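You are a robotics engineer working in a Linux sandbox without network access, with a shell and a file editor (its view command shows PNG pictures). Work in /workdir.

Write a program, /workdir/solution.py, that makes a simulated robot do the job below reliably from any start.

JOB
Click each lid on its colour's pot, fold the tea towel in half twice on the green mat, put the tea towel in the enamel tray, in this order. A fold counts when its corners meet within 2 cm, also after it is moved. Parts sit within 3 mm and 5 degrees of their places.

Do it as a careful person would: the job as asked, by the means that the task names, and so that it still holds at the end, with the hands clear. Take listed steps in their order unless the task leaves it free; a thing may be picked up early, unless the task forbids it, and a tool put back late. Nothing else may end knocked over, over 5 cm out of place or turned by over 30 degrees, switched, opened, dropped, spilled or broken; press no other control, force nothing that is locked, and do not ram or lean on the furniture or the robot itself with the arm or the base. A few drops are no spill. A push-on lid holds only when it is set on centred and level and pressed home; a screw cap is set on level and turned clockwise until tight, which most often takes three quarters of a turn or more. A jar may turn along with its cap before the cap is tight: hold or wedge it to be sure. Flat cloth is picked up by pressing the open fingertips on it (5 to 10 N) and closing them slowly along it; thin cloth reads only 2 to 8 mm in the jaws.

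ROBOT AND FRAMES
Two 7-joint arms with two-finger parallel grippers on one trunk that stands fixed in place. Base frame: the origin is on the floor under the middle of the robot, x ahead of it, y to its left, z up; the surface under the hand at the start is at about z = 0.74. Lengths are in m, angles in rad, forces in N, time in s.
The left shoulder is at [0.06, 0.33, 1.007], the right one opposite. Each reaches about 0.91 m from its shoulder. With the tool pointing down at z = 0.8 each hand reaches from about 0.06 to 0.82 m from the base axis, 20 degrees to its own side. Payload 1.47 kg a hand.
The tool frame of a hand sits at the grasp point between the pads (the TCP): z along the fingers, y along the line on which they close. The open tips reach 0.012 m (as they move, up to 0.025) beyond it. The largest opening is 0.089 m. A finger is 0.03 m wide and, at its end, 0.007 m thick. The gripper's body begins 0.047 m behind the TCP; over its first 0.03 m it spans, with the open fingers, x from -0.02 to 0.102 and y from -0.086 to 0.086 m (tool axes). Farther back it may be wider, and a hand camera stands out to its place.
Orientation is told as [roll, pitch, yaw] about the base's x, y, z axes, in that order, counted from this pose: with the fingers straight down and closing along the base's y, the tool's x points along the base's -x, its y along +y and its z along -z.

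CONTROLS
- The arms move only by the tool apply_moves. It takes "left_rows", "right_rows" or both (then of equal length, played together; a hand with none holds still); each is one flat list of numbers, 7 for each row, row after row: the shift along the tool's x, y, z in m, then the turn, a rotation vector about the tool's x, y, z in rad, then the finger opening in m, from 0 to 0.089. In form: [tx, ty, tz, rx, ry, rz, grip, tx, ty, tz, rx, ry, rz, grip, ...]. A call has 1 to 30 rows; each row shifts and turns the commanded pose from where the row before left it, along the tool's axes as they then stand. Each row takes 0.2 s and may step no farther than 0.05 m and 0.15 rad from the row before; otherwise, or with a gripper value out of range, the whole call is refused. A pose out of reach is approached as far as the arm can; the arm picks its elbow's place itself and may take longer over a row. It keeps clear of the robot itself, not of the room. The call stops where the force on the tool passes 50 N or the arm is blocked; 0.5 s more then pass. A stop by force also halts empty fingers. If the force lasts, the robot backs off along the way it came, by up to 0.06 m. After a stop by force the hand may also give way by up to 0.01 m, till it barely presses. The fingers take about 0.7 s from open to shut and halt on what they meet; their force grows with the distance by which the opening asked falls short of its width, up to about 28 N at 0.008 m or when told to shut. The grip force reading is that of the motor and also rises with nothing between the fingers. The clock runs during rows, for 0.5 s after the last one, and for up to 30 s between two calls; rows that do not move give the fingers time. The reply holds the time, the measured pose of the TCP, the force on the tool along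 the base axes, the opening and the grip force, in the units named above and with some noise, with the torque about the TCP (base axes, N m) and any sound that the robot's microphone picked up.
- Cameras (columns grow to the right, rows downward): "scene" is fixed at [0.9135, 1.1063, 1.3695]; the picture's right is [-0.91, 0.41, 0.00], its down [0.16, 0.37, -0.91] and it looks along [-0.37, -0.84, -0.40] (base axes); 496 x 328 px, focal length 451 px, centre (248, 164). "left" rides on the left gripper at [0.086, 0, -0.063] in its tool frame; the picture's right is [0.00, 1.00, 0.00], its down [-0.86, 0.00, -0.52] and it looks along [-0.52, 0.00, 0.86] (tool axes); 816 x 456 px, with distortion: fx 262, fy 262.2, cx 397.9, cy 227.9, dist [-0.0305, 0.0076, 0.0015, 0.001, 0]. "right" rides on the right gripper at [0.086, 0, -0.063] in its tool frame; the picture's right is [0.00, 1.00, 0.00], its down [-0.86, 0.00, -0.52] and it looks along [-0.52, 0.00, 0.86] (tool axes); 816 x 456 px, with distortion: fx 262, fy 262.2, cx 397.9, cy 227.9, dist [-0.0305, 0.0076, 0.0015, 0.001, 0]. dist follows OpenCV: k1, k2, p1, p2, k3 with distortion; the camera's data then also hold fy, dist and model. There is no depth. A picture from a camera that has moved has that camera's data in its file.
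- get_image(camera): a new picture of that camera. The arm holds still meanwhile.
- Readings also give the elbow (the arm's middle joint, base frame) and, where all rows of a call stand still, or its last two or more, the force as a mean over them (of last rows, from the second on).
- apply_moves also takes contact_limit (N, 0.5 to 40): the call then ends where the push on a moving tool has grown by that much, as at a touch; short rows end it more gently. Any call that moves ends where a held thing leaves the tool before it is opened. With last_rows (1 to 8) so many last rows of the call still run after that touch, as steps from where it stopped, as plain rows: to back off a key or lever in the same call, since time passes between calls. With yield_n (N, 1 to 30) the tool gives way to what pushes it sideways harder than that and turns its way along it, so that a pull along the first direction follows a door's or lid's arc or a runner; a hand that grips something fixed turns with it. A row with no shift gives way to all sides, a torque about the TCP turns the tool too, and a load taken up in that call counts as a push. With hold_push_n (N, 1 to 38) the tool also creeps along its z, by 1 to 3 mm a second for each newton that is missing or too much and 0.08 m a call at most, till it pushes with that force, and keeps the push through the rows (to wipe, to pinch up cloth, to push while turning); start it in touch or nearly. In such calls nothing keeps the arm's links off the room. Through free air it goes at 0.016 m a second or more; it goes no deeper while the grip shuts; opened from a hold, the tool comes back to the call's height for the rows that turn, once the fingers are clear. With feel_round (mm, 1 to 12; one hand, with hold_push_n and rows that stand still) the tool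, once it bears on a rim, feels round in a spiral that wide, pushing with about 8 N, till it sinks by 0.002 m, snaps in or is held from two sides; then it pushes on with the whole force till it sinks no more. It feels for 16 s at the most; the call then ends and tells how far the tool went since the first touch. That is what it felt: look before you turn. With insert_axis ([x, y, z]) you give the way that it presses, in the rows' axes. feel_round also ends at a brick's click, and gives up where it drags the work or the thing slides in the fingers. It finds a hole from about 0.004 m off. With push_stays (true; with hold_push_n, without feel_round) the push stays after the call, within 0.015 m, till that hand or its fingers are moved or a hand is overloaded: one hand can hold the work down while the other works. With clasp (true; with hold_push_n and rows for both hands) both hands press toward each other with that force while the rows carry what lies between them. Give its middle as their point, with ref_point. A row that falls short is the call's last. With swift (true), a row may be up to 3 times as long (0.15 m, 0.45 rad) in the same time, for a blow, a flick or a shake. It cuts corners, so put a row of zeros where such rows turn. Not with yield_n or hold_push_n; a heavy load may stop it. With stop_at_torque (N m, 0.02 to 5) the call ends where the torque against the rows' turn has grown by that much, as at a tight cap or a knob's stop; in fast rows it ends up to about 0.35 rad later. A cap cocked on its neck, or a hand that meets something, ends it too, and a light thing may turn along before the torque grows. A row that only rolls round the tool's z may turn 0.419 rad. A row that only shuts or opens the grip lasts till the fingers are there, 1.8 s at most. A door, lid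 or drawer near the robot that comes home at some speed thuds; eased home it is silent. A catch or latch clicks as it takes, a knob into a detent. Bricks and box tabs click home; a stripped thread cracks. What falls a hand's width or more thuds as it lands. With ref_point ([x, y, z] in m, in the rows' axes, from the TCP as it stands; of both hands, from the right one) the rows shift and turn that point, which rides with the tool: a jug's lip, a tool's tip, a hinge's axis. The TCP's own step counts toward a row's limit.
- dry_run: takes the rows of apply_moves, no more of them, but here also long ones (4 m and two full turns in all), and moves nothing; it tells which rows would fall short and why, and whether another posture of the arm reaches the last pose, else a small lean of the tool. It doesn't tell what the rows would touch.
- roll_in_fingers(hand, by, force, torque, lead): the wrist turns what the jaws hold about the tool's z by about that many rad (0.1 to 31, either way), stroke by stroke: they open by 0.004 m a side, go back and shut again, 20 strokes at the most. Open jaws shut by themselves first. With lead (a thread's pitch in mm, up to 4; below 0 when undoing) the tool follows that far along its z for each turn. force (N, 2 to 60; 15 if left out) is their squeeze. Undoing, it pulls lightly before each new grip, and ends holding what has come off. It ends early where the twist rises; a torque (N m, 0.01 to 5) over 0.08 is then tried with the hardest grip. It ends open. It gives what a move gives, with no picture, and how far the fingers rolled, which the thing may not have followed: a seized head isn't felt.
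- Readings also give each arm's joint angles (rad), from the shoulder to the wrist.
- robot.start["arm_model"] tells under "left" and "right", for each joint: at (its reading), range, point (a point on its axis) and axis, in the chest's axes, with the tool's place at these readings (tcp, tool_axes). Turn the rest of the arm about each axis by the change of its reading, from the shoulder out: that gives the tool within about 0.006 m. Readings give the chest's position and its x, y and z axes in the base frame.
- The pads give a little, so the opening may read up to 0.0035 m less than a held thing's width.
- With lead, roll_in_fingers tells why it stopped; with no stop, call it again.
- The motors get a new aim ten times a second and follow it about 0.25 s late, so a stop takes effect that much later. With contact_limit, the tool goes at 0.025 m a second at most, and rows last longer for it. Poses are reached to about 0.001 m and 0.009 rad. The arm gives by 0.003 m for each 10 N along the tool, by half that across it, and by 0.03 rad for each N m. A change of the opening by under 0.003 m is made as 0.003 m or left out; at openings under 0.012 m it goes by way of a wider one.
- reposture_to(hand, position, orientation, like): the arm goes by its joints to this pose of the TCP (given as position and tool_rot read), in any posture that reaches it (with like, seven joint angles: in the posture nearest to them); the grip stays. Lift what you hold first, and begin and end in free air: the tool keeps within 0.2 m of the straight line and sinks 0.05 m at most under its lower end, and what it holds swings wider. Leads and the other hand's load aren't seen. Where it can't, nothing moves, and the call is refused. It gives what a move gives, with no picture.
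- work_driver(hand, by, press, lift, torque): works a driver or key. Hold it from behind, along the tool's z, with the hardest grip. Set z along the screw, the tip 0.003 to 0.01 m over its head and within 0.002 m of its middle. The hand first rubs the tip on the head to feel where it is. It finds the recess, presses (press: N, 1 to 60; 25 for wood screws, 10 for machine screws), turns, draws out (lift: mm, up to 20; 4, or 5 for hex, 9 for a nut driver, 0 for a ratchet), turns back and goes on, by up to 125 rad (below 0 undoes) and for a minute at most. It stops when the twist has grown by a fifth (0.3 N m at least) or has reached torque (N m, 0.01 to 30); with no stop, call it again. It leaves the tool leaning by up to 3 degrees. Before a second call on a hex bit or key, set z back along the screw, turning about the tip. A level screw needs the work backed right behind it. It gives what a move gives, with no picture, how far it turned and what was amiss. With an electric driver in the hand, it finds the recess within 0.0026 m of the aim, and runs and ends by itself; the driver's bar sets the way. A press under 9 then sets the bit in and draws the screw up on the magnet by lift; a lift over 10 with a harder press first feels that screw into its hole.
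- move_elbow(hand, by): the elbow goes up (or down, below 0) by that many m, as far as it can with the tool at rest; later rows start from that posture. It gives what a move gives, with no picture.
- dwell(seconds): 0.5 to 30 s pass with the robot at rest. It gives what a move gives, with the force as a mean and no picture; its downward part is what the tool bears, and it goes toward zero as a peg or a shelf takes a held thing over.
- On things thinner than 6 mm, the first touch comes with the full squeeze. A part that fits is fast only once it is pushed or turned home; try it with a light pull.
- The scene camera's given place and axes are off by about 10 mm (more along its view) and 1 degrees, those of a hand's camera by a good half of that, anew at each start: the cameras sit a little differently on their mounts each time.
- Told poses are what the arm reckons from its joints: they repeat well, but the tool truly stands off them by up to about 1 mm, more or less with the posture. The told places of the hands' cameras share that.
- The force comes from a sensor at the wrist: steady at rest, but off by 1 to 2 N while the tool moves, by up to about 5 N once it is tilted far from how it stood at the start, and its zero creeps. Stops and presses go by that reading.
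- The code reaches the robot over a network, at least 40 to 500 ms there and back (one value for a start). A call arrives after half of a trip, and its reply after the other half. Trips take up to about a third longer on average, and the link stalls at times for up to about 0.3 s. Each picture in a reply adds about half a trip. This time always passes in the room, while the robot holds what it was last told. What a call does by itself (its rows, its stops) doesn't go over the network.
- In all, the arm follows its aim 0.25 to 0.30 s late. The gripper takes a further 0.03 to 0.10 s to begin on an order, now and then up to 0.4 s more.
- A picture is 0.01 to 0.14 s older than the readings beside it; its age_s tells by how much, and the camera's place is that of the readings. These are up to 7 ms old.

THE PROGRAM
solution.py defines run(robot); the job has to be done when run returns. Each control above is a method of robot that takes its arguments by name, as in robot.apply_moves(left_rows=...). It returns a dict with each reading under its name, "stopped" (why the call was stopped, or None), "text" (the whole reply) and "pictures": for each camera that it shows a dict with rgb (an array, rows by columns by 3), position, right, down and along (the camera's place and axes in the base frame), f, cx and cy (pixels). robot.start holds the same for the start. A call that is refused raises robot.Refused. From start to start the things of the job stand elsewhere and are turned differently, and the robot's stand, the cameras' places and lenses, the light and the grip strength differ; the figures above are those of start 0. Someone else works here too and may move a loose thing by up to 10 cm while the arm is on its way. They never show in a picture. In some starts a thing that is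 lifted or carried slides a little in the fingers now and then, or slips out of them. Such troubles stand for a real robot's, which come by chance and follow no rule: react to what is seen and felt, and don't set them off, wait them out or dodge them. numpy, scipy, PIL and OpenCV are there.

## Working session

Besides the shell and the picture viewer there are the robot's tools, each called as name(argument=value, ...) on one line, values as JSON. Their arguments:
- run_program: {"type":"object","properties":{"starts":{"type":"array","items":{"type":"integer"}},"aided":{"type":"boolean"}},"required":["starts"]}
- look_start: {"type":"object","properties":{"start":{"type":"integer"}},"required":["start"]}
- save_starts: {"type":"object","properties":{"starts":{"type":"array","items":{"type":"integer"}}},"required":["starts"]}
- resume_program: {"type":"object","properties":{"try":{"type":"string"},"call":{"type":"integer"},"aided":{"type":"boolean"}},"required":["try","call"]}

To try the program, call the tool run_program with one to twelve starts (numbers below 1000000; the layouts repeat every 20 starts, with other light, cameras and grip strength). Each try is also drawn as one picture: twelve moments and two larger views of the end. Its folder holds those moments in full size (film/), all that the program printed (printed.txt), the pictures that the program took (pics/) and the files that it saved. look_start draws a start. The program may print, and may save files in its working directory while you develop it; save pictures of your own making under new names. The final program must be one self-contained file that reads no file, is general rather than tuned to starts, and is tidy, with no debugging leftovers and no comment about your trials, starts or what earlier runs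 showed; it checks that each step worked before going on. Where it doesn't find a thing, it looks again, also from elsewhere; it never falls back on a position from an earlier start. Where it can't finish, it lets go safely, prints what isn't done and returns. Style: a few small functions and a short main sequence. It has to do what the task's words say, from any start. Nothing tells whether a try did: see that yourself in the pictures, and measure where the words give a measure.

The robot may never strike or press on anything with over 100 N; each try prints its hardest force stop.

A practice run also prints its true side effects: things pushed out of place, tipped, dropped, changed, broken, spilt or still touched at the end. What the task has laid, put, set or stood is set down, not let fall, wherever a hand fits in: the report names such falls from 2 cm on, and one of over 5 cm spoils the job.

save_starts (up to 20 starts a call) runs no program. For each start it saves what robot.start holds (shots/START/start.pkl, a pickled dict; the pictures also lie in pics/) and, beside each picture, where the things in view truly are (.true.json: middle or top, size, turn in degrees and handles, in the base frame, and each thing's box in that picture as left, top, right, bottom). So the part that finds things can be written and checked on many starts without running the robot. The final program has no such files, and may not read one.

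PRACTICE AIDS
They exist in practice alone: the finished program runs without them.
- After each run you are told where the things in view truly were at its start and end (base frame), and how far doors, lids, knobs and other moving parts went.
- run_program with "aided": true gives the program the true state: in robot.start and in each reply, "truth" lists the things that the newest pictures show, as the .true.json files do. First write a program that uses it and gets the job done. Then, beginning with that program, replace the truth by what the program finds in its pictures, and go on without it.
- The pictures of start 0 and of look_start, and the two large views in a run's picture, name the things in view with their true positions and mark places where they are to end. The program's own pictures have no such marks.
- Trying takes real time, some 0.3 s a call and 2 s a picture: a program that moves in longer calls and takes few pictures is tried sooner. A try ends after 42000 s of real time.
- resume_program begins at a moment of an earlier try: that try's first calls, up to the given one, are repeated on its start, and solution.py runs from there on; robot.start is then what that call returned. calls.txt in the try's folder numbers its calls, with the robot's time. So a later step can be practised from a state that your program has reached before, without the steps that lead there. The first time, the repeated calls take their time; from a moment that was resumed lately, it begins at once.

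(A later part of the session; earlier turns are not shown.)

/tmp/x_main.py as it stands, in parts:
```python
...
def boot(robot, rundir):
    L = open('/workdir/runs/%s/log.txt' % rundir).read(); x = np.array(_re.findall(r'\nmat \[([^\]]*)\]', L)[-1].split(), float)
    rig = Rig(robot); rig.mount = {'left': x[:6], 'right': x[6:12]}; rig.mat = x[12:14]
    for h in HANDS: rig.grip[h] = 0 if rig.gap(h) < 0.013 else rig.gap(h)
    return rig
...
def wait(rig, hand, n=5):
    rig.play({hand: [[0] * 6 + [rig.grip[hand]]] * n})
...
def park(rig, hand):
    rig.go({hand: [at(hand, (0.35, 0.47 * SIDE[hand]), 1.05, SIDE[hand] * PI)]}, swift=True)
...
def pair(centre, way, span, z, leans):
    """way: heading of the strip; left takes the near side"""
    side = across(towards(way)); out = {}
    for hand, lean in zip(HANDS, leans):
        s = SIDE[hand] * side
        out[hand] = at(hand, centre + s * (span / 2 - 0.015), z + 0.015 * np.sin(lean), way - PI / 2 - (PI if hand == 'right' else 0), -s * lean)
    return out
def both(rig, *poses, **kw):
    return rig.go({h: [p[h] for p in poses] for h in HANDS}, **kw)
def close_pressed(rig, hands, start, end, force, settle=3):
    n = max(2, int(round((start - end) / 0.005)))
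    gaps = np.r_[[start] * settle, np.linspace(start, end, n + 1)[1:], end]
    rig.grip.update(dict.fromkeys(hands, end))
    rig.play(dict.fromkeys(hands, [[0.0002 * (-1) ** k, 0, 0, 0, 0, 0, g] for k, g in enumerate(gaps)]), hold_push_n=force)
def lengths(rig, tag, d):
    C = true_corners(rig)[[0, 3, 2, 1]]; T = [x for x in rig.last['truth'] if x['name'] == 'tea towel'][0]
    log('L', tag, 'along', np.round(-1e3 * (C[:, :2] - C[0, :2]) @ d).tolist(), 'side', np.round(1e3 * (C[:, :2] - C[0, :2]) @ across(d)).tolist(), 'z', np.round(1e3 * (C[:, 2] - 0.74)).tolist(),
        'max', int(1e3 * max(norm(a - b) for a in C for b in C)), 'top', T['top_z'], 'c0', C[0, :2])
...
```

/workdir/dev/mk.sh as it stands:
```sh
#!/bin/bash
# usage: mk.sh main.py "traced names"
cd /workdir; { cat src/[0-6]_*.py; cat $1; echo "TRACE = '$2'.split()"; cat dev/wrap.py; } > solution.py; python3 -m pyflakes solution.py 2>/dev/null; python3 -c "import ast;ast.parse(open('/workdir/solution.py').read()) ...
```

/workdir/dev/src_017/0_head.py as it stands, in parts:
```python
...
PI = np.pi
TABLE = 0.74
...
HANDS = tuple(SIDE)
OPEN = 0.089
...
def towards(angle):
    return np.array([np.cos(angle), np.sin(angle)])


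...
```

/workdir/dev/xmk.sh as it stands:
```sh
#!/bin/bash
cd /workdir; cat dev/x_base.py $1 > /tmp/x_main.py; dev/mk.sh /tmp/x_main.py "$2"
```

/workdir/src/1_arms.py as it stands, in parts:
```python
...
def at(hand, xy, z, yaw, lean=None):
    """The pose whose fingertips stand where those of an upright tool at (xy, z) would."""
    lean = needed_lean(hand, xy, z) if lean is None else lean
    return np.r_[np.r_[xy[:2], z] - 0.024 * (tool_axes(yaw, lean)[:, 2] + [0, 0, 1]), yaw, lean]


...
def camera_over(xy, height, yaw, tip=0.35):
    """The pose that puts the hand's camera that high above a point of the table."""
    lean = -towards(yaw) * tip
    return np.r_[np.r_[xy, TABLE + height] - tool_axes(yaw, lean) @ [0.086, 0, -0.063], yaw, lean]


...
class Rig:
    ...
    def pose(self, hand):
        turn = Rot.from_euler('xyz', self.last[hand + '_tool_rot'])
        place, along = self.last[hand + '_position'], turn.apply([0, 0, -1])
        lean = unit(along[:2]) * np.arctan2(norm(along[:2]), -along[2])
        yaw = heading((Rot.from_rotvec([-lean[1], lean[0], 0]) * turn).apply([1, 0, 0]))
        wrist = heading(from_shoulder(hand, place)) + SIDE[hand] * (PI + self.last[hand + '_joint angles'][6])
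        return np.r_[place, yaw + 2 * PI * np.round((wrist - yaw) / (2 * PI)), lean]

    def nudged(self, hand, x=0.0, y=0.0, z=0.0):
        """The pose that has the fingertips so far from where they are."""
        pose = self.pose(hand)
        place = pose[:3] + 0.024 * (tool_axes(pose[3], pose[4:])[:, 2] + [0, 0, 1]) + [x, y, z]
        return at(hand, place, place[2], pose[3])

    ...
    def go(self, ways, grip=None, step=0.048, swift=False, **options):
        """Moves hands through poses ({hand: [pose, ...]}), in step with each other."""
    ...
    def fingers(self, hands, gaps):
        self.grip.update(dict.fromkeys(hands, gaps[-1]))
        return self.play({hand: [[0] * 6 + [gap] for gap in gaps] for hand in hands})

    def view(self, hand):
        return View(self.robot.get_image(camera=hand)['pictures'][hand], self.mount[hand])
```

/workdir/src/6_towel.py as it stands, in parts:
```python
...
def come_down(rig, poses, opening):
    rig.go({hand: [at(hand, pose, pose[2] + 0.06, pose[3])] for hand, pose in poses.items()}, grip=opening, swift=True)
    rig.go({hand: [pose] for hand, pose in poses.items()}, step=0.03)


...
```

```bash
cd /workdir; awk '/^def run\(robot\)/{f=1} f{print} /^TRACE/{exit}' runs/044_start17/solution.py; cat runs/044_start17/log.txt | cut -c1-260; echo; cat runs/045_start17/log.txt | cut -c1-260; cat runs/033_start17/log.txt | cut -c1-240;  awk '/^def run\(robot\)/{f=1} f{print} /^TRACE/{exit}' runs/033_start17/solution.py
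```

```text
def run(robot):
    rig = boot(robot, '017_start17')
    W, way = np.array([0.4508, -0.2125]), 1.5747
    L, S, O = (0.25, 0.25), 0.128, 0.076
    both(rig, pair(W, way - 0.4, 0.3, 0.92, L), pair(W, way, S, 0.82, L), swift=True, grip=O)
    both(rig, pair(W, way, S, 0.767, L), step=0.03)
    close_pressed(rig, HANDS, O, 0.02, 8); corners(rig, 'pinched')
    rig.go({h: [rig.pose(h) + [0, 0, 0.004, 0, 0, 0]] for h in HANDS})
    rig.fingers(HANDS, [0.014, 0.006]); corners(rig, 'shut'); rig.view('left')
    both(rig, pair(W, way, S, 0.83, L)); corners(rig, 'lifted'); rig.view('left')
    lay = way - 0.45; d = towards(lay); E = np.array([0.5, rig.mat[1] + 0.17]); M = (0.35, 0.35)
    both(rig, pair(W, way - 0.15, S, 0.9, M), pair(W, lay, S, 1.0, M), pair(E - 0.23 * d, lay, S, 1.0, M)); wait(rig, 'left', 3); lengths(rig, 'hang', d); rig.view('left')
    L = (0.25, 0.25)
    both(rig, *[pair(E - b * d, lay, S, TABLE + h, l) for b, h, l in ((0.22, 0.232, M), (0.19, 0.222, M), (0.172, 0.195, M))], step=0.012); lengths(rig, 'touch', d); rig.view('left')
    both(rig, *[pair(E - b * d, lay, S, TABLE + h, l) for b, h, l in ((0.035, 0.06, L), (0.01, 0.04, L))], step=0.025); lengths(rig, 'land', d); rig.view('left')
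    both(rig, pair(E, lay, S, TABLE + 0.037, L), step=0.01); lengths(rig, 'land2', d)
    rig.fingers(HANDS, [0.028]); lengths(rig, 'opened', d)
    both(rig, pair(E + 0.01 * d, lay, S, 0.8, L), step=0.015); lengths(rig, 'released', d); rig.view('left')
    both(rig, pair(E, lay, 0.35, 0.92, L), swift=True)
    rig.go({'left': [at('left', (0.35, 0.3), 1.0, PI / 2)], 'right': [camera_over(E - 0.1 * d, 0.3, -PI)]}, swift=True, grip=OPEN); rig.view('right')
TRACE = ''.split()
  #1 t=179.4 real 11 l [0.3949, -0.213, 0.8255] [-0.0, -0.24, 0.0] F[0.3, -0.2, 0.0] gap 0.0760 0.0 r [0.5058, -0.2119, 0.8244] [0.0, -0.25, 3.14] F[0.4, -0.3, 0.0] gap 0.0760 0.0   D[6, 8, 436, 438, 442, 432] Z[3, 1, 1, 1]
  #2 t=181.0 real 4 l [0.3958, -0.2133, 0.769] [0.0, -0.25, 0.0] F[0.4, -0.1, 0.2] gap 0.0760 0.0 r [0.5054, -0.2121, 0.7698] [-0.0, -0.25, -3.13] F[0.3, -0.1, 0.1] gap 0.0760 0.1   D[6, 8, 436, 438, 442, 432] Z[3, 1, 1, 1]
  #3 t=187.2 real 50 l [0.3983, -0.2151, 0.77] [-0.0, -0.26, 0.01] F[0.1, 0.6, 9.4] gap 0.0184 1.1 r [0.5066, -0.2121, 0.7696] [-0.0, -0.24, -3.14] F[0.4, -0.2, 7.8] gap 0.0187 1.0 {'hold_push_n': 8}  D[5, 8, 376, 380, 382, 374] Z[3, 1, 1, 1]
C pinched [[-136, 199, 3], [-127, -177, 1], [-121, -183, 1], [-131, 197, 1]] max 382
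  #4 t=188.3 real 12 l [0.3981, -0.2142, 0.7702] [0.0, -0.26, 0.0] F[0.5, -0.9, 3.8] gap 0.0180 0.5 r [0.5045, -0.2124, 0.77] [-0.0, -0.24, -3.14] F[0.4, -0.4, 1.1] gap 0.0184 0.0   D[6, 9, 376, 380, 383, 373] Z[3, 1, 1, 1]
  #5 t=195.4 real 77 l [0.3978, -0.2136, 0.7698] [0.0, -0.25, 0.0] F[0.4, 0.2, 4.1] gap 0.0053 6.0 r [0.5046, -0.2123, 0.7694] [-0.0, -0.24, -3.14] F[0.0, -0.7, 2.6] gap 0.0053 6.4   D[9, 14, 362, 376, 374, 364] Z[2, 2, 1, 2]
C shut [[-138, 194, 2], [-123, -168, 2], [-115, -180, 1], [-129, 196, 2]] max 376
  #6 shot001_left [[0.367, -0.018, 0.742], [0.382, -0.38, 0.742], [0.39, -0.392, 0.741], [0.376, -0.016, 0.742]] open 0.43 d [9, 14, 362, 376, 374, 364]
  #7 t=198.4 real 26 l [0.3944, -0.2127, 0.8284] [0.0, -0.25, 0.0] F[1.6, 0.0, 0.4] gap 0.0053 5.6 r [0.5055, -0.2119, 0.8321] [0.0, -0.26, -3.14] F[-1.2, 0.0, -0.3] gap 0.0053 6.6   D[9, 15, 320, 334, 332, 322] Z[2, 2, 1, 2]
C lifted [[-137, 175, 2], [-123, -145, 2], [-114, -157, 1], [-128, 177, 2]] max 334
  #8 shot002_left [[0.368, -0.037, 0.742], [0.382, -0.357, 0.742], [0.391, -0.369, 0.741], [0.377, -0.035, 0.742]] open 0.38 d [9, 15, 320, 334, 332, 322]
  #9 t=201.5 real 29 l [0.3492, -0.2275, 1.0036] [-0.0, -0.35, -0.45] F[0.9, 0.2, -0.2] gap 0.0053 5.6 r [0.4518, -0.2789, 1.0035] [-0.01, -0.34, 2.7] F[0.0, 0.3, 0.4] gap 0.0053 6.4   D[14, 15, 40, 15, 26, 29] Z[36, 72, 58, 43]
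  #10 t=203.0 real 16 l [0.349, -0.2277, 1.0039] [-0.0, -0.35, -0.45] F[0.5, 0.0, -0.3] gap 0.0053 6.4   D[17, 16, 43, 16, 29, 31] Z[36, 71, 56, 41]
L hang along [0.0, 17.0, 22.0, 25.0] side [0.0, 2.0, -1.0, 5.0] z [36.0, 41.0, 56.0, 71.0] max 43 top 1.008 c0 [ 0.34  -0.211]
  #11 shot003_left [[0.346, -0.202, 0.776], [0.326, -0.228, 0.81], [0.337, -0.218, 0.796], [0.338, -0.211, 0.781]] open 0.05 d [13, 20, 47, 16, 27, 35]
  #12 t=207.3 real 54 l [0.3745, -0.1775, 0.9389] [-0.0, -0.35, -0.44] F[0.4, -0.2, 0.1] gap 0.0053 5.8 r [0.4774, -0.2283, 0.9393] [0.0, -0.35, 2.7] F[0.0, 0.2, 0.5] gap 0.0053 6.6   D[3, 8, 7, 2, 3, 5] Z[1, 7, 2, 3]
L touch along [0.0, 2.0, 3.0, -1.0] side [0.0, 1.0, -0.0, 4.0] z [1.0, 3.0, 2.0, 7.0] max 8 top 0.944 c0 [ 0.353 -0.185]
  #13 shot004_left [[0.353, -0.185, 0.741], [0.35, -0.182, 0.747], [0.352, -0.188, 0.742], [0.351, -0.186, 0.743]] open 0.07 d [3, 8, 7, 2, 3, 5]
  #14 t=210.9 real 64 l [0.4468, -0.0313, 0.7831] [-0.0, -0.26, -0.45] F[0.2, 0.0, 0.7] gap 0.0053 6.0 r [0.545, -0.0797, 0.7822] [0.0, -0.25, 2.69] F[0.2, -0.1, 0.4] gap 0.0053 6.7   D[4, 9, 10, 5, 4, 12] Z[1, 5, 4, 3]
L land along [0.0, 4.0, 1.0, -9.0] side [0.0, 1.0, -4.0, -2.0] z [1.0, 3.0, 4.0, 5.0] max 12 top 0.785 c0 [ 0.352 -0.184]
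  #15 shot005_left [[0.352, -0.184, 0.741], [0.358, -0.177, 0.745], [0.355, -0.186, 0.744], [0.35, -0.187, 0.743]] open 0.23 d [4, 9, 10, 5, 4, 12]
  #16 t=212.9 real 29 l [0.4503, -0.024, 0.7806] [0.0, -0.25, -0.45] F[0.3, -0.3, 0.8] gap 0.0053 5.8 r [0.5499, -0.0705, 0.7798] [-0.0, -0.25, 2.7] F[-0.1, -0.3, 0.9] gap 0.0056 6.7   D[3, 9, 15, 9, 9, 17] Z[1, 5, 4, 2]
L land2 along [0.0, 3.0, -4.0, -13.0] side [0.0, -1.0, -8.0, -7.0] z [1.0, 2.0, 4.0, 5.0] max 17 top 0.783 c0 [ 0.352 -0.181]
  #17 t=214.4 real 23 l [0.4503, -0.0239, 0.7805] [0.0, -0.25, -0.45] F[0.0, 0.0, 0.0] gap 0.0283 0.0 r [0.5498, -0.0706, 0.7799] [-0.0, -0.25, 2.7] F[0.2, -0.1, 0.2] gap 0.0276 0.1   D[3, 10, 15, 9, 9, 17] Z[1, 5, 4, 2]
L opened along [0.0, 3.0, -3.0, -13.0] side [0.0, -1.0, -9.0, -7.0] z [1.0, 2.0, 4.0, 5.0] max 17 top 0.779 c0 [ 0.352 -0.181]
  #18 t=216.6 real 19 l [0.4552, -0.0131, 0.8032] [0.0, -0.25, -0.45] F[-0.1, -0.1, 0.1] gap 0.0283 0.1 r [0.5542, -0.0607, 0.8028] [0.0, -0.25, 2.7] F[0.3, -0.1, 0.3] gap 0.0276 0.0   D[3, 9, 15, 9, 9, 17] Z[1, 5, 4, 2]
L released along [0.0, 3.0, -4.0, -13.0] side [0.0, -1.0, -8.0, -7.0] z [1.0, 2.0, 4.0, 5.0] max 17 top 0.77 c0 [ 0.352 -0.181]
  #19 shot006_left [[0.352, -0.181, 0.741], [0.364, -0.172, 0.745], [0.361, -0.181, 0.744], [0.352, -0.184, 0.742]] open 0.26 d [3, 9, 15, 9, 9, 17]
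  #20 t=219.4 real 7 l [0.3511, 0.0248, 0.9231] [-0.0, -0.25, -0.45] F[0.1, 0.0, 0.2] gap 0.0283 0.1 r [0.649, -0.1174, 0.922] [0.0, -0.25, 2.7] F[0.3, 0.0, 0.3] gap 0.0276 0.0   D[3, 9, 15, 9, 9, 17] Z[1, 5, 4, 2]
  #21 t=222.3 real 8 l [0.3495, 0.3001, 0.9996] [-0.0, 0.0, 1.57] F[0.1, -0.2, 0.1] gap 0.0888 0.1 r [0.398, -0.1363, 0.9528] [-0.0, 0.35, 3.14] F[-0.3, -0.3, -0.6] gap 0.0888 0.0   D[3, 9, 15, 9, 9, 17] Z[1, 5, 4, 2]
  #22 shot007_right [[0.352, -0.181, 0.741], [0.364, -0.172, 0.745], [0.361, -0.181, 0.744], [0.352, -0.184, 0.742]] open 0.26 d [3, 9, 15, 9, 9, 17]

  #1 shot001_right [[0.352, -0.181, 0.741], [0.364, -0.172, 0.745], [0.361, -0.181, 0.744], [0.352, -0.184, 0.742]] open 0.26 d [3, 9, 15, 9, 9, 17]
[ 0.42364938 -0.21742238] [ 0.51038413 -0.01678627] [0.39680781 0.91790172]
L start along [0.0, 3.0, -4.0, -13.0] side [0.0, -1.0, -8.0, -7.0] z [1.0, 2.0, 4.0, 5.0] max 17 top 0.77 c0 [ 0.352 -0.181]
  #2 t=224.6 real 4 r [0.3502, -0.4693, 1.0515] [-0.0, 0.01, -3.14] F[0.3, 0.1, 0.2] gap 0.0888 0.0   D[3, 9, 15, 9, 9, 17] Z[1, 5, 4, 2]
  #3 t=227.7 real 6 l [0.5002, -0.0426, 0.8322] [-0.01, -0.0, 2.74] F[0.0, -0.1, 0.1] gap 0.0727 0.1   D[3, 9, 15, 9, 9, 17] Z[1, 5, 4, 2]
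  #4 t=229.4 real 7 l [0.4989, -0.0435, 0.7722] [0.0, 0.0, 2.73] F[0.0, -0.1, 0.0] gap 0.0727 0.0   D[3, 9, 15, 9, 9, 17] Z[1, 5, 4, 2]
  #5 t=233.8 real 51 l [0.4874, -0.0752, 0.7684] [0.0, 0.01, 2.74] F[0.8, 1.5, 6.0] gap 0.0115 28.0 {'hold_push_n': 7}  D[3, 10, 15, 9, 9, 17] Z[1, 5, 4, 2]
L grabbed along [0.0, 3.0, -3.0, -13.0] side [0.0, -1.0, -9.0, -7.0] z [1.0, 2.0, 4.0, 5.0] max 17 top 0.781 c0 [ 0.352 -0.185]
  #6 shot002_left [[0.352, -0.185, 0.741], [0.364, -0.176, 0.745], [0.361, -0.186, 0.744], [0.352, -0.188, 0.742]] open 0.22 d [3, 10, 15, 9, 9, 17]
  #7 t=237.2 real 50 l [0.4925, -0.0573, 0.7853] [-0.0, -0.01, 2.74] F[-0.1, -0.3, -0.1] gap 0.0040 16.6   D[3, 17, 26, 12, 11, 28] Z[1, 6, 4, 2]
L way0 along [0.0, 3.0, -5.0, -21.0] side [0.0, -1.0, -10.0, -16.0] z [1.0, 2.0, 4.0, 6.0] max 28 top 0.802 c0 [ 0.36  -0.179]
  #8 t=239.6 real 39 l [0.5007, 0.0912, 0.821] [0.0, 0.0, 3.14] F[0.0, -0.2, -0.1] gap 0.0040 16.6   D[2, 16, 27, 12, 13, 27] Z[1, 6, 4, 2]
L way1 along [0.0, 1.0, -10.0, -26.0] side [0.0, -2.0, -8.0, -8.0] z [1.0, 2.0, 4.0, 6.0] max 27 top 0.837 c0 [ 0.42  -0.057]
  #9 t=241.2 real 26 l [0.4994, 0.1694, 0.8209] [0.0, 0.0, -3.14] F[-0.1, -0.5, -0.1] gap 0.0040 16.8   D[10, 16, 38, 13, 22, 28] Z[1, 6, 4, 3]
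L way2 along [0.0, -10.0, -22.0, -38.0] side [0.0, 2.0, -4.0, -3.0] z [1.0, 3.0, 4.0, 6.0] max 38 top 0.837 c0 [0.43  0.002]
  #10 t=243.1 real 35 l [0.4999, 0.3002, 0.8155] [-0.0, -0.0, -3.14] F[-0.1, -0.3, 0.1] gap 0.0040 17.2   D[15, 18, 47, 15, 30, 33] Z[24, 18, 17, 17]
L way3 along [0.0, -14.0, -29.0, -47.0] side [0.0, 0.0, -5.0, -3.0] z [24.0, 17.0, 17.0, 18.0] max 47 top 0.832 c0 [0.427 0.124]
  #11 t=244.5 real 24 l [0.5014, 0.3396, 0.7888] [0.0, 0.0, -3.14] F[0.0, -0.8, 1.5] gap 0.0043 17.3   D[17, 17, 49, 15, 32, 32] Z[14, 18, 17, 16]
L way4 along [0.0, -17.0, -32.0, -49.0] side [0.0, 0.0, -3.0, -1.0] z [14.0, 16.0, 17.0, 18.0] max 49 top 0.805 c0 [0.432 0.149]
  #12 shot003_left [[0.432, 0.149, 0.754], [0.433, 0.198, 0.758], [0.435, 0.181, 0.757], [0.432, 0.166, 0.756]] open 0.24 d [17, 17, 49, 15, 32, 32]
  #13 t=248.9 real 60 l [0.5016, 0.3617, 0.7789] [0.01, 0.0, 3.14] F[-0.2, -1.0, 4.3] gap 0.0499 1.5 {'hold_push_n': 4}  D[18, 17, 50, 15, 33, 32] Z[14, 18, 17, 16]
C stroked [[-70, -214, 14], [-69, -164, 18], [-66, -181, 17], [-70, -196, 16]] max 50
  #14 t=250.1 real 13 l [0.5005, 0.3624, 0.8167] [0.0, 0.0, 3.14] F[-0.3, -0.1, -0.1] gap 0.0496 0.1   D[17, 17, 50, 16, 33, 33] Z[14, 18, 17, 16]
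L dropped along [0.0, -17.0, -33.0, -50.0] side [0.0, 0.0, -4.0, -1.0] z [14.0, 16.0, 17.0, 18.0] max 50 top 0.784 c0 [0.432 0.148]
  #15 t=251.8 real 4 l [0.4113, 0.27, 0.9215] [-0.0, 0.35, 3.14] F[0.2, -0.4, 0.2] gap 0.0883 0.0   D[17, 17, 50, 16, 33, 33] Z[14, 18, 17, 16]
  #16 shot004_left [[0.432, 0.148, 0.754], [0.433, 0.198, 0.758], [0.436, 0.181, 0.757], [0.432, 0.165, 0.756]] open 0.27 d [17, 17, 50, 16, 33, 33]
  #1 shot001_right [[0.373, -0.211, 0.741], [0.373, -0.184, 0.745], [0.382, -0.219, 0.743], [0.376, -0.213, 0.742]] open 0.27 d [3, 36, 27, 8, 12, 29]
  #2 t=205.7 real 7 r [0.3489, -0.4709, 1.0504] [-0.0, -0.0, -3.14] F[0.3, 0.1, -0.1] gap 0.0888 0.0   D[3, 36, 27, 8, 12, 29] Z[1, 5, 3, 2]
fold [0.44894406 0.0153    ]
  #3 t=207.7 real 8 l [0.4465, -0.0139, 0.8318] [-0.0, 0.0, 3.13] F[-0.1, -0.3, -0.2] gap 0.0727 0.1   D[3, 36, 27, 8, 12, 29] Z[1, 5, 3, 2]
  #4 t=209.2 real 7 l [0.4494, -0.0134, 0.7725] [0.0, 0.0, -3.14] F[0.1, -0.2, 0.3] gap 0.0727 0.1   D[3, 36, 27, 8, 12, 29] Z[1, 5, 3, 2]
  #5 t=213.7 real 79 l [0.4512, -0.0478, 0.7679] [0.01, 0.0, 3.14] F[0.0, 2.3, 7.3] gap 0.0079 24.5 {'hold_push_n': 7}  D[3, 35, 27, 8, 11, 28] Z[1, 5, 2, 2]
C grabbed [[-78, -165, 1], [-78, -138, 5], [-69, -172, 2], [-75, -166, 2]] max 35
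  #6 shot002_left [[0.373, -0.213, 0.741], [0.373, -0.186, 0.745], [0.382, -0.22, 0.742], [0.376, -0.214, 0.742]] open 0.23 d [3, 35, 27, 8, 11, 28]
  #7 t=217.4 real 84 l [0.4979, 0.1701, 0.8182] [0.0, -0.0, 3.14] F[-0.1, -0.4, 0.2] gap 0.0079 23.6   D[3, 35, 29, 8, 11, 30] Z[1, 5, 3, 2]
C over [[-80, -155, 1], [-79, -126, 5], [-70, -160, 3], [-77, -156, 2]] max 35
  #8 shot003_left [[0.418, 0.015, 0.741], [0.419, 0.044, 0.745], [0.428, 0.01, 0.743], [0.421, 0.014, 0.742]] open 0.21 d [3, 35, 29, 8, 11, 30]
  #9 t=220.4 real 78 l [0.4993, 0.3405, 0.7884] [-0.01, 0.0, -3.14] F[0.1, -0.4, 0.1] gap 0.0079 22.9   D[4, 37, 39, 4, 6, 35] Z[14, 18, 17, 16]
C in [[-76, -175, 14], [-81, -136, 18], [-71, -172, 17], [-75, -170, 16]] max 39
  #10 t=224.2 real 80 l [0.4999, 0.3619, 0.779] [0.0, 0.0, -3.14] F[-0.1, -1.2, 4.0] gap 0.0499 1.3 {'hold_push_n': 4}  D[4, 37, 39, 4, 6, 35] Z[14, 18, 17, 16]
C stroked [[-77, -196, 14], [-82, -157, 18], [-72, -193, 17], [-76, -192, 16]] max 39
  #11 t=225.3 real 17 l [0.4991, 0.3631, 0.8173] [0.0, 0.0, -3.14] F[0.0, -0.2, -0.2] gap 0.0496 0.2   D[4, 37, 39, 4, 6, 35] Z[14, 18, 17, 16]
C released [[-76, -197, 14], [-81, -158, 18], [-71, -194, 17], [-75, -193, 16]] max 39
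  #12 t=226.8 real 5 l [0.4418, 0.2683, 0.921] [-0.0, 0.35, -3.14] F[0.3, -0.4, -0.1] gap 0.0888 0.1   D[4, 37, 39, 4, 6, 35] Z[14, 18, 17, 16]
  #13 shot004_left [[0.423, 0.166, 0.754], [0.418, 0.205, 0.758], [0.428, 0.169, 0.757], [0.424, 0.17, 0.756]] open 0.26 d [4, 37, 39, 4, 6, 35]
{'left': {'at': [-0.5997, -0.26564, -0.32498, 2.20819, -0.09058, 1.18787, 2.26142], 'range': [[-3.05433, 3.05433], [-2.02458, 2.05949], [-3.05433, 3.05433], [-0.05236, 3.15905], [-3.05433, 3.05433], [-1.65806, 3.10669], [-3.05433, 3.05433]]
def run(robot):
    rig = boot(robot, '017_start17')
    view = rig.view('right')
    outline = towel_outline(view, rig.mat, MAT_HALF + 0.1, TABLE + 0.008, rig.mat)
    park(rig, 'right')
    up = np.array([0, 1.0]); s = as_sheet(outline); fold = exit_point(outline, s.middle, up); log('fold', fold)
    yaw = grab_end(rig, 'left', fold, up, TABLE + 0.003, depth=0.065, force=7); corners(rig, 'grabbed', 'left')
    rig.view('left')
    tray = np.array([0.5, 0.27]); p = rig.pose('left')
    def path(*steps, step=0.03):
        rig.go({'left': [at('left', xy, TABLE + 0.026 + h, yaw) for xy, h in steps]}, step=step)
    path((p[:2] + [0.003, 0.02], 0.025), (tray - [0.02, 0.2], 0.055), (tray - [0, 0.1], 0.055)); corners(rig, 'over', 'left')
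    rig.view('left')
    path((tray + [0, 0.03], 0.05), (tray + [0, 0.07], 0.022)); corners(rig, 'in', 'left')
    drop_end(rig, 'left', up, 0.05, 4); corners(rig, 'released', 'left')
    rig.go({'left': [camera_over(tray, 0.27, PI)]}, swift=True, grip=OPEN); rig.view('left')
    log(robot.start.get('arm_model'))
TRACE = ''.split()
```

```bash
cd /workdir; cat dev/v.py dev/t_pack.py dev/lg.sh dev/sum.sh; ls runs/045_start17 runs/045_start17/pics runs/045_start17/film; cat runs/045_start17/printed.txt; cat shots/17/pics/*scene*.true.json | head -80
```

```text
import sys, pickle, cv2, numpy as np
def load(f):
    if f.endswith('.pkl'):
        r=pickle.load(open(f,'rb')); return np.ascontiguousarray(list(r['pictures'].values())[0]['rgb'][:,:,::-1])
    return cv2.imread(f)
def sheet(ims,cols=2,sc=1.0,labels=None,out='/workdir/dev/v.png'):
    h=max(i.shape[0] for i in ims); w=max(i.shape[1] for i in ims); o=[]
    for k,i in enumerate(ims):
        c=np.zeros((h,w,3),np.uint8); c[:i.shape[0],:i.shape[1]]=i
        c=cv2.resize(c,None,fx=sc,fy=sc,interpolation=cv2.INTER_AREA if sc<1 else cv2.INTER_CUBIC)
        if labels: cv2.putText(c,labels[k],(4,14),0,0.45,(0,0,255),1,cv2.LINE_AA)
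        o.append(c)
    while len(o)%cols: o.append(np.zeros_like(o[0]))
    cv2.imwrite(out,np.vstack([np.hstack(o[i:i+cols]) for i in range(0,len(o),cols)]))
if __name__=='__main__':
    fs=sys.argv[3:]
    sheet([load(f) for f in fs],int(sys.argv[1]),float(sys.argv[2]),[f.replace('runs/','').replace('.pkl','').replace('.png','') for f in fs])
import sys; sys.path.insert(0,'dev')
from t_pair import *
import pickle
def mount_of(d):
    L=open('runs/%s/log.txt'%d).read()
    m=re.findall(r'\nmat \[([^\]]*)\]',L)
    if not m: return mount_of('017_'+d.split('_')[1])
    return np.array(m[-1].split(),float)
if __name__=='__main__':
  ims=[]
  for spec in sys.argv[2:]:
    d,n=spec.split(':'); f=glob.glob('runs/%s/shot%03d_*.pkl'%(d,int(n)))[0]; r=pickle.load(open(f,'rb')); h=list(r['pictures'])[0]
    x=mount_of(d); v=View(r['pictures'][h],x[:6] if h=='left' else x[6:12])
    T=[t for t in r['truth'] if t['name']=='tea towel'][0]; C=np.array(T['own_corners']); c=np.array(T['centre'])
    z=0.743 if c[1]<x[13]+0.32 else 0.756
    res=0.0005; lo=c[:2]-[0.11,0.14]; im=np.ascontiguousarray(v.read(v.rgb,grid(lo,lo+[0.22-1e-6,0.28-1e-6],res),z).astype(np.uint8)[::-1,::-1,::-1])
    H,W=im.shape[:2]; px=lambda p:(int(W-1-(p[1]-lo[1])/res),int(H-1-(p[0]-lo[0])/res))
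    for k,q in enumerate(C):
        g=v.place[:2]+(q[:2]-v.place[:2])*(v.place[2]-z)/(v.place[2]-q[2]); cv2.circle(im,px(g),3,(255,0,255),1); cv2.putText(im,'%d:%d'%(k,(q[2]-z+0.003)*1000),(px(g)[0]+4,px(g)[1]+4),0,0.4,(255,0,0),1,cv2.LINE_AA)
    for k in range(0,W,20): cv2.line(im,(k,0),(k,12 if k%100==0 else 5),(255,255,255),1)
    cv2.putText(im,'%s top %d'%(spec,(T['top_z']-z+0.003)*1000),(4,H-6),0,0.5,(0,0,255),1,cv2.LINE_AA); ims.append(im)
  sheet(ims,int(sys.argv[1]),1.0)
#!/bin/bash
sed -E 's/ real [0-9]+//; s/stopped in row ([0-9]+) \([a-z ]+\): (.{30}).*D\[/STOP\1 \2 D[/; s/\[[-0-9.]+, [-0-9.]+, [-0-9.]+\] F/F/g' "$@" | cut -c1-230
#!/bin/bash
for d in "$@"; do echo "== $d"; sed -n '/^> spread/,$p' $d/log.txt | grep -E "hold_push|out of reach|left the tool|blocked|^> (drag|lay|fold|carry)|^< (pinch_l)|open [01]|^[A-Z]" | sed -E 's/\[\[.*\]\] //; s/ t=[0-9.]+ real [0-9]+//; s/\{.hold_push_n.: [0-9]+\}//; s/out of reach.*/OOR/; s/ \[[-0-9. ,]+\] \[[-0-9. ,]+\] F\[[-0-9. ,]+\] gap//g; s/> drag_out.*/> drag/; s/stopped in row.*/STOP/; s/_right//' | cut -c1-170 | tr '\n' '|' | sed -E 's/\|  #[0-9]+ shot/\n shot/g; s/\|  #[0-9]+//g'; echo; done
runs/045_start17:
calls.txt
film
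film.png
log.txt
pics
printed.txt
shot001_right.pkl
shot002_left.pkl
shot003_left.pkl
shot004_left.pkl
solution.py

runs/045_start17/film:
00_172s.png
01_187s.png
02_187s.png
03_198s.png
04_211s.png
05_211s.png
06_222s.png
07_222s.png
08_234s.png
09_249s.png
10_249s.png
11_253s.png

runs/045_start17/pics:
122_right.json
122_right.png
127_left.json
127_left.png
134_left.json
134_left.png
139_left.json
139_left.png
{"time_s": 0.0, "things": [{"name": "pot lid", "centre": [0.257, 0.208, 0.757], "size": [0.042, 0.042, 0.016], "yaw": -90.0, "tilt": 0, "foot_top_z": [0.749, 0.765], "box": [319, 117, 330, 124]}, {"name": "pot lid", "centre": [0.261, 0.44, 0.754], "size": [0.042, 0.042, 0.016], "yaw": -105.0, "tilt": 19, "foot_top_z": [0.738, 0.77], "box": [347, 104, 357, 109]}, {"name": "pot lid", "centre": [0.247, 0.117, 0.757], "size": [0.042, 0.042, 0.016], "yaw": 129.0, "tilt": 0, "foot_top_z": [0.749, 0.765], "box": [305, 123, 316, 131]}, {"name": "pot lid", "centre": [0.257, 0.27, 0.757], "size": [0.042, 0.042, 0.016], "yaw": -90.0, "tilt": 0, "foot_top_z": [0.749, 0.765], "box": [327, 113, 337, 120]}, {"name": "pot lid", "centre": [0.257, 0.332, 0.757], "size": [0.042, 0.042, 0.016], "yaw": -90.0, "tilt": 0, "foot_top_z": [0.749, 0.765], "box": [334, 109, 344, 116]}, {"name": "tea towel", "centre": [0.331, -0.399, 0.759], "corners": [[0.214, -0.442, 0.751], [0.437, -0.495, 0.753], [0.415, -0.341, 0.741], [0.202, -0.319, 0.741]], "top_z": 0.804, "own_corners": [[0.323, -0.362, 0.741], [0.451, -0.472, 0.743], [0.372, -0.424, 0.793], [0.21, -0.346, 0.741]], "lies_open": 0.25, "box": [196, 162, 269, 228]}, {"name": "green mat", "top": [0.45, -0.22, 0.74], "size": [0.64, 0.5], "yaw": 90.0}, {"name": "enamel tray", "top": [0.5, 0.27, 0.753], "size": [0.29, 0.224], "yaw": -90.0},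 {"name": "drying rack", "centre": [0.53, 0.615, 0.754], "size": [0.3, 0.14, 0.028], "yaw": -90.0, "tilt": 0, "foot_top_z": [0.74, 0.768], "box": [396, 97, 452, 128]}, {"name": "enamel tray", "centre": [0.5, 0.27, 0.761], "size": [0.3, 0.235, 0.025], "yaw": -90.0, "tilt": 0, "foot_top_z": [0.749, 0.774], "box": [342, 112, 431, 160]}]}
```

```bash
cd /workdir; python3 dev/v.py 2 0.9 runs/045_start17/shot001_right.pkl runs/045_start17/shot002_left.pkl runs/045_start17/shot003_left.pkl runs/045_start17/shot004_left.pkl runs/044_start17/shot003_left.pkl runs/044_start17/shot006_left.pkl
```

```text
(no output)
```

View /workdir/dev/v.png

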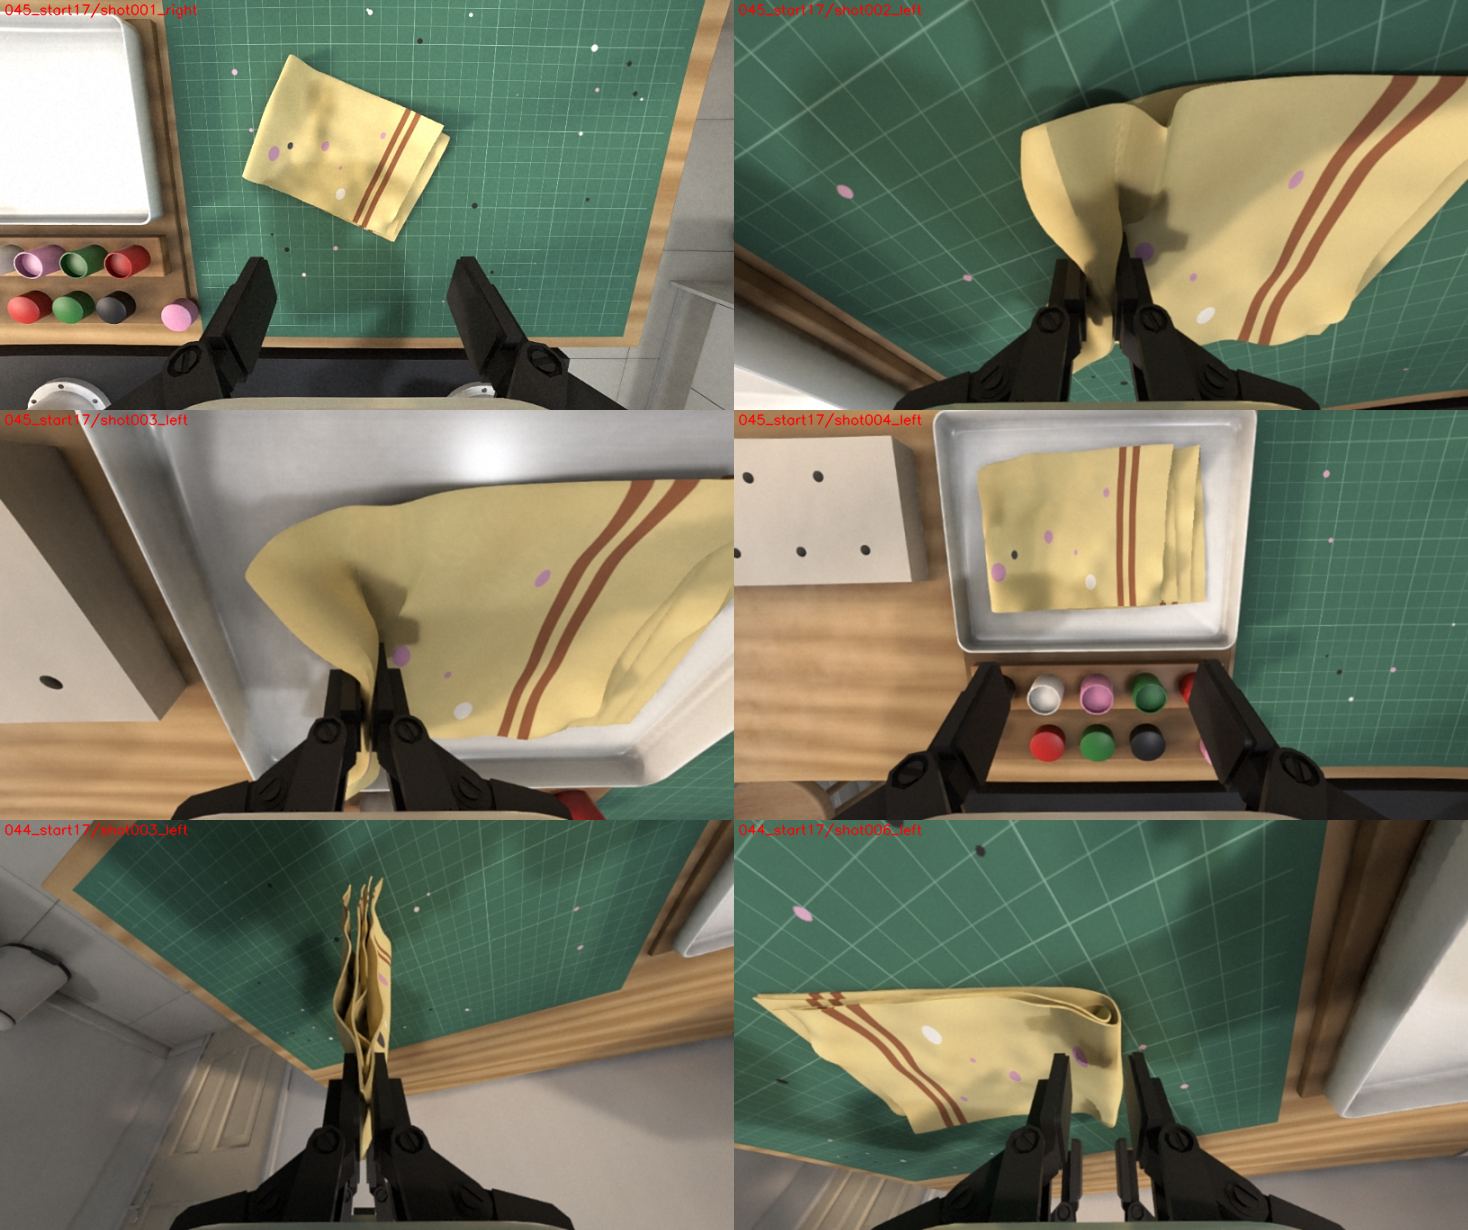

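```bash
cd /workdir; rm -rf dev/lock/*; cat > dev/x1.py <<'EOF'
def run(robot):
    rig = boot(robot, '017_start17')
    W, way = np.array([0.4508, -0.2125]), 1.5747
    L, S, O = (0.25, 0.25), 0.128, 0.076
    both(rig, pair(W, way - 0.4, 0.3, 0.92, L), pair(W, way, S, 0.82, L), swift=True, grip=O)
    both(rig, pair(W, way, S, 0.767, L), step=0.03)
    close_pressed(rig, HANDS, O, 0.02, 8)
    rig.go({h: [rig.pose(h) + [0, 0, 0.004, 0, 0, 0]] for h in HANDS})
    rig.fingers(HANDS, [0.014, 0.006])
    lay = way - 0.45; d = towards(lay); E = np.array([0.5, rig.mat[1] + 0.17]); M = (0.35, 0.35)
    both(rig, pair(W, way, S, 0.83, L), pair(W, way - 0.15, S, 0.9, M), pair(W, lay, S, 1.0, M), pair(E - 0.23 * d, lay, S, 1.0, M)); wait(rig, 'left', 3); lengths(rig, 'hang', d)
    both(rig, *[pair(E - b * d, lay, S, TABLE + h, l) for b, h, l in ((0.22, 0.232, M), (0.19, 0.222, M), (0.172, 0.195, M))], step=0.012); lengths(rig, 'touch', d)
    both(rig, *[pair(E - b * d, lay, S, TABLE + h, l) for b, h, l in ((0.049, 0.06, L), (0.028, 0.042, L))], step=0.025); lengths(rig, 'land', d)
    both(rig, pair(E - 0.02 * d, lay, S, TABLE + 0.038, L), step=0.01); lengths(rig, 'land2', d)
    rig.fingers(HANDS, [0.028]); lengths(rig, 'opened', d)
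    both(rig, pair(E - 0.015 * d, lay, S, 0.8, L), step=0.015); lengths(rig, 'released', d); rig.view('left')
    both(rig, pair(E, lay, 0.35, 0.92, L), swift=True)
    rig.go({'left': [at('left', (0.4, 0.3), 1.0, PI)], 'right': [camera_over(E - 0.1 * d, 0.3, -PI)]}, swift=True, grip=OPEN); rig.view('right')
    park(rig, 'right')
    crest = E - 0.02 * d; yaw = lay + PI / 2; Z = np.zeros(2); Y = np.array([0, 1.0])
    come_down(rig, {'left': at('left', crest, TABLE + 0.037, yaw, Z)}, 0.04); lengths(rig, 'down', d); rig.view('left')
    rig.fingers(['left'], [0.03, 0.02, 0.014, 0.006]); lengths(rig, 'shut', d); rig.view('left')
    F = np.array([0.5, 0.27 + 0.11])
    rig.go({'left': [at('left', crest - b * d, TABLE + h, yaw, Z) for b, h in ((0.02, 0.07), (0.14, 0.2), (0.17, 0.28))]}, step=0.03); lengths(rig, 'hang', d)
    rig.go({'left': [at('left', F - 0.23 * Y, TABLE + 0.3, PI, Z), at('left', F - 0.23 * Y, TABLE + 0.273, PI, Z)]}, step=0.03); wait(rig, 'left', 3); lengths(rig, 'hang', Y); rig.view('left')
    T = TABLE + 0.013
    rig.go({'left': [at('left', F - b * Y, T + h, PI, Z) for b, h in ((0.22, 0.232), (0.19, 0.222), (0.172, 0.195))]}, step=0.012); lengths(rig, 'touch', Y); rig.view('left')
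    rig.go({'left': [at('left', F - b * Y, T + h, PI, Z) for b, h in ((0.049, 0.06), (0.028, 0.042), (0.02, 0.038))]}, step=0.025); lengths(rig, 'land', Y); rig.view('left')
    rig.fingers(['left'], [0.028]); lengths(rig, 'opened', Y)
    rig.go({'left': [rig.nudged('left', y=0.005, z=0.03)]}, step=0.015); lengths(rig, 'released', Y)
    rig.go({'left': [rig.nudged('left', z=0.05), camera_over((0.47, 0.27), 0.27, PI)]}, grip=OPEN, swift=True); rig.view('left')
EOF
dev/xmk.sh dev/x1.py ""
```

```text
(no output)
```

resume_program(try="021_start17", call=71, aided=true)

```text
start 17: the program ran to its end; ended at 255 s after 34 calls; force stops 0; side effects: none; picture: runs/046_start17/film.png
truly, at the start (base frame, m): pot lid middle [0.257, 0.208, 0.757], turned -90.0 degrees; pot lid middle [0.261, 0.44, 0.754], turned -105.0 degrees; pot lid middle [0.247, 0.117, 0.757], turned 129.0 degrees; pot lid middle [0.257, 0.27, 0.757], turned -90.0 degrees; pot lid middle [0.257, 0.332, 0.757], turned -90.0 degrees; tea towel middle [0.331, -0.399, 0.759], its own corners [[0.323, -0.362, 0.741], [0.451, -0.472, 0.743], [0.372, -0.424, 0.793], [0.21, -0.346, 0.741]], 25% lying open; green mat top [0.45, -0.22, 0.74], turned 90.0 degrees; enamel tray top [0.5, 0.27, 0.753], turned -90.0 degrees; drying rack middle [0.53, 0.615, 0.754], turned -90.0 degrees; enamel tray middle [0.5, 0.27, 0.761], turned -90.0 degrees
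truly, at the end (base frame, m): pot lid middle [0.257, 0.209, 0.757], turned -90.0 degrees; pot lid middle [0.261, 0.44, 0.754], turned -105.0 degrees; pot lid middle [0.247, 0.117, 0.757], turned 129.0 degrees; pot lid middle [0.257, 0.27, 0.757], turned -90.0 degrees; pot lid middle [0.257, 0.332, 0.757], turned -90.0 degrees; tea towel middle [0.509, 0.262, 0.757], its own corners [[0.439, 0.124, 0.766], [0.447, 0.201, 0.759], [0.453, 0.19, 0.757], [0.451, 0.12, 0.782]], 31% lying open; green mat top [0.45, -0.22, 0.74], turned 90.0 degrees; enamel tray top [0.5, 0.27, 0.753], turned -90.0 degrees; finger paint set middle [0.335, 0.27, 0.769], turned -90.0 degrees; finger paint board middle [0.425, 0.27, 0.744], turned -90.0 degrees; enamel tray middle [0.5, 0.27, 0.761], turned -90.0 degrees; drying rack middle [0.53, 0.615, 0.754], turned -90.0 degrees
```

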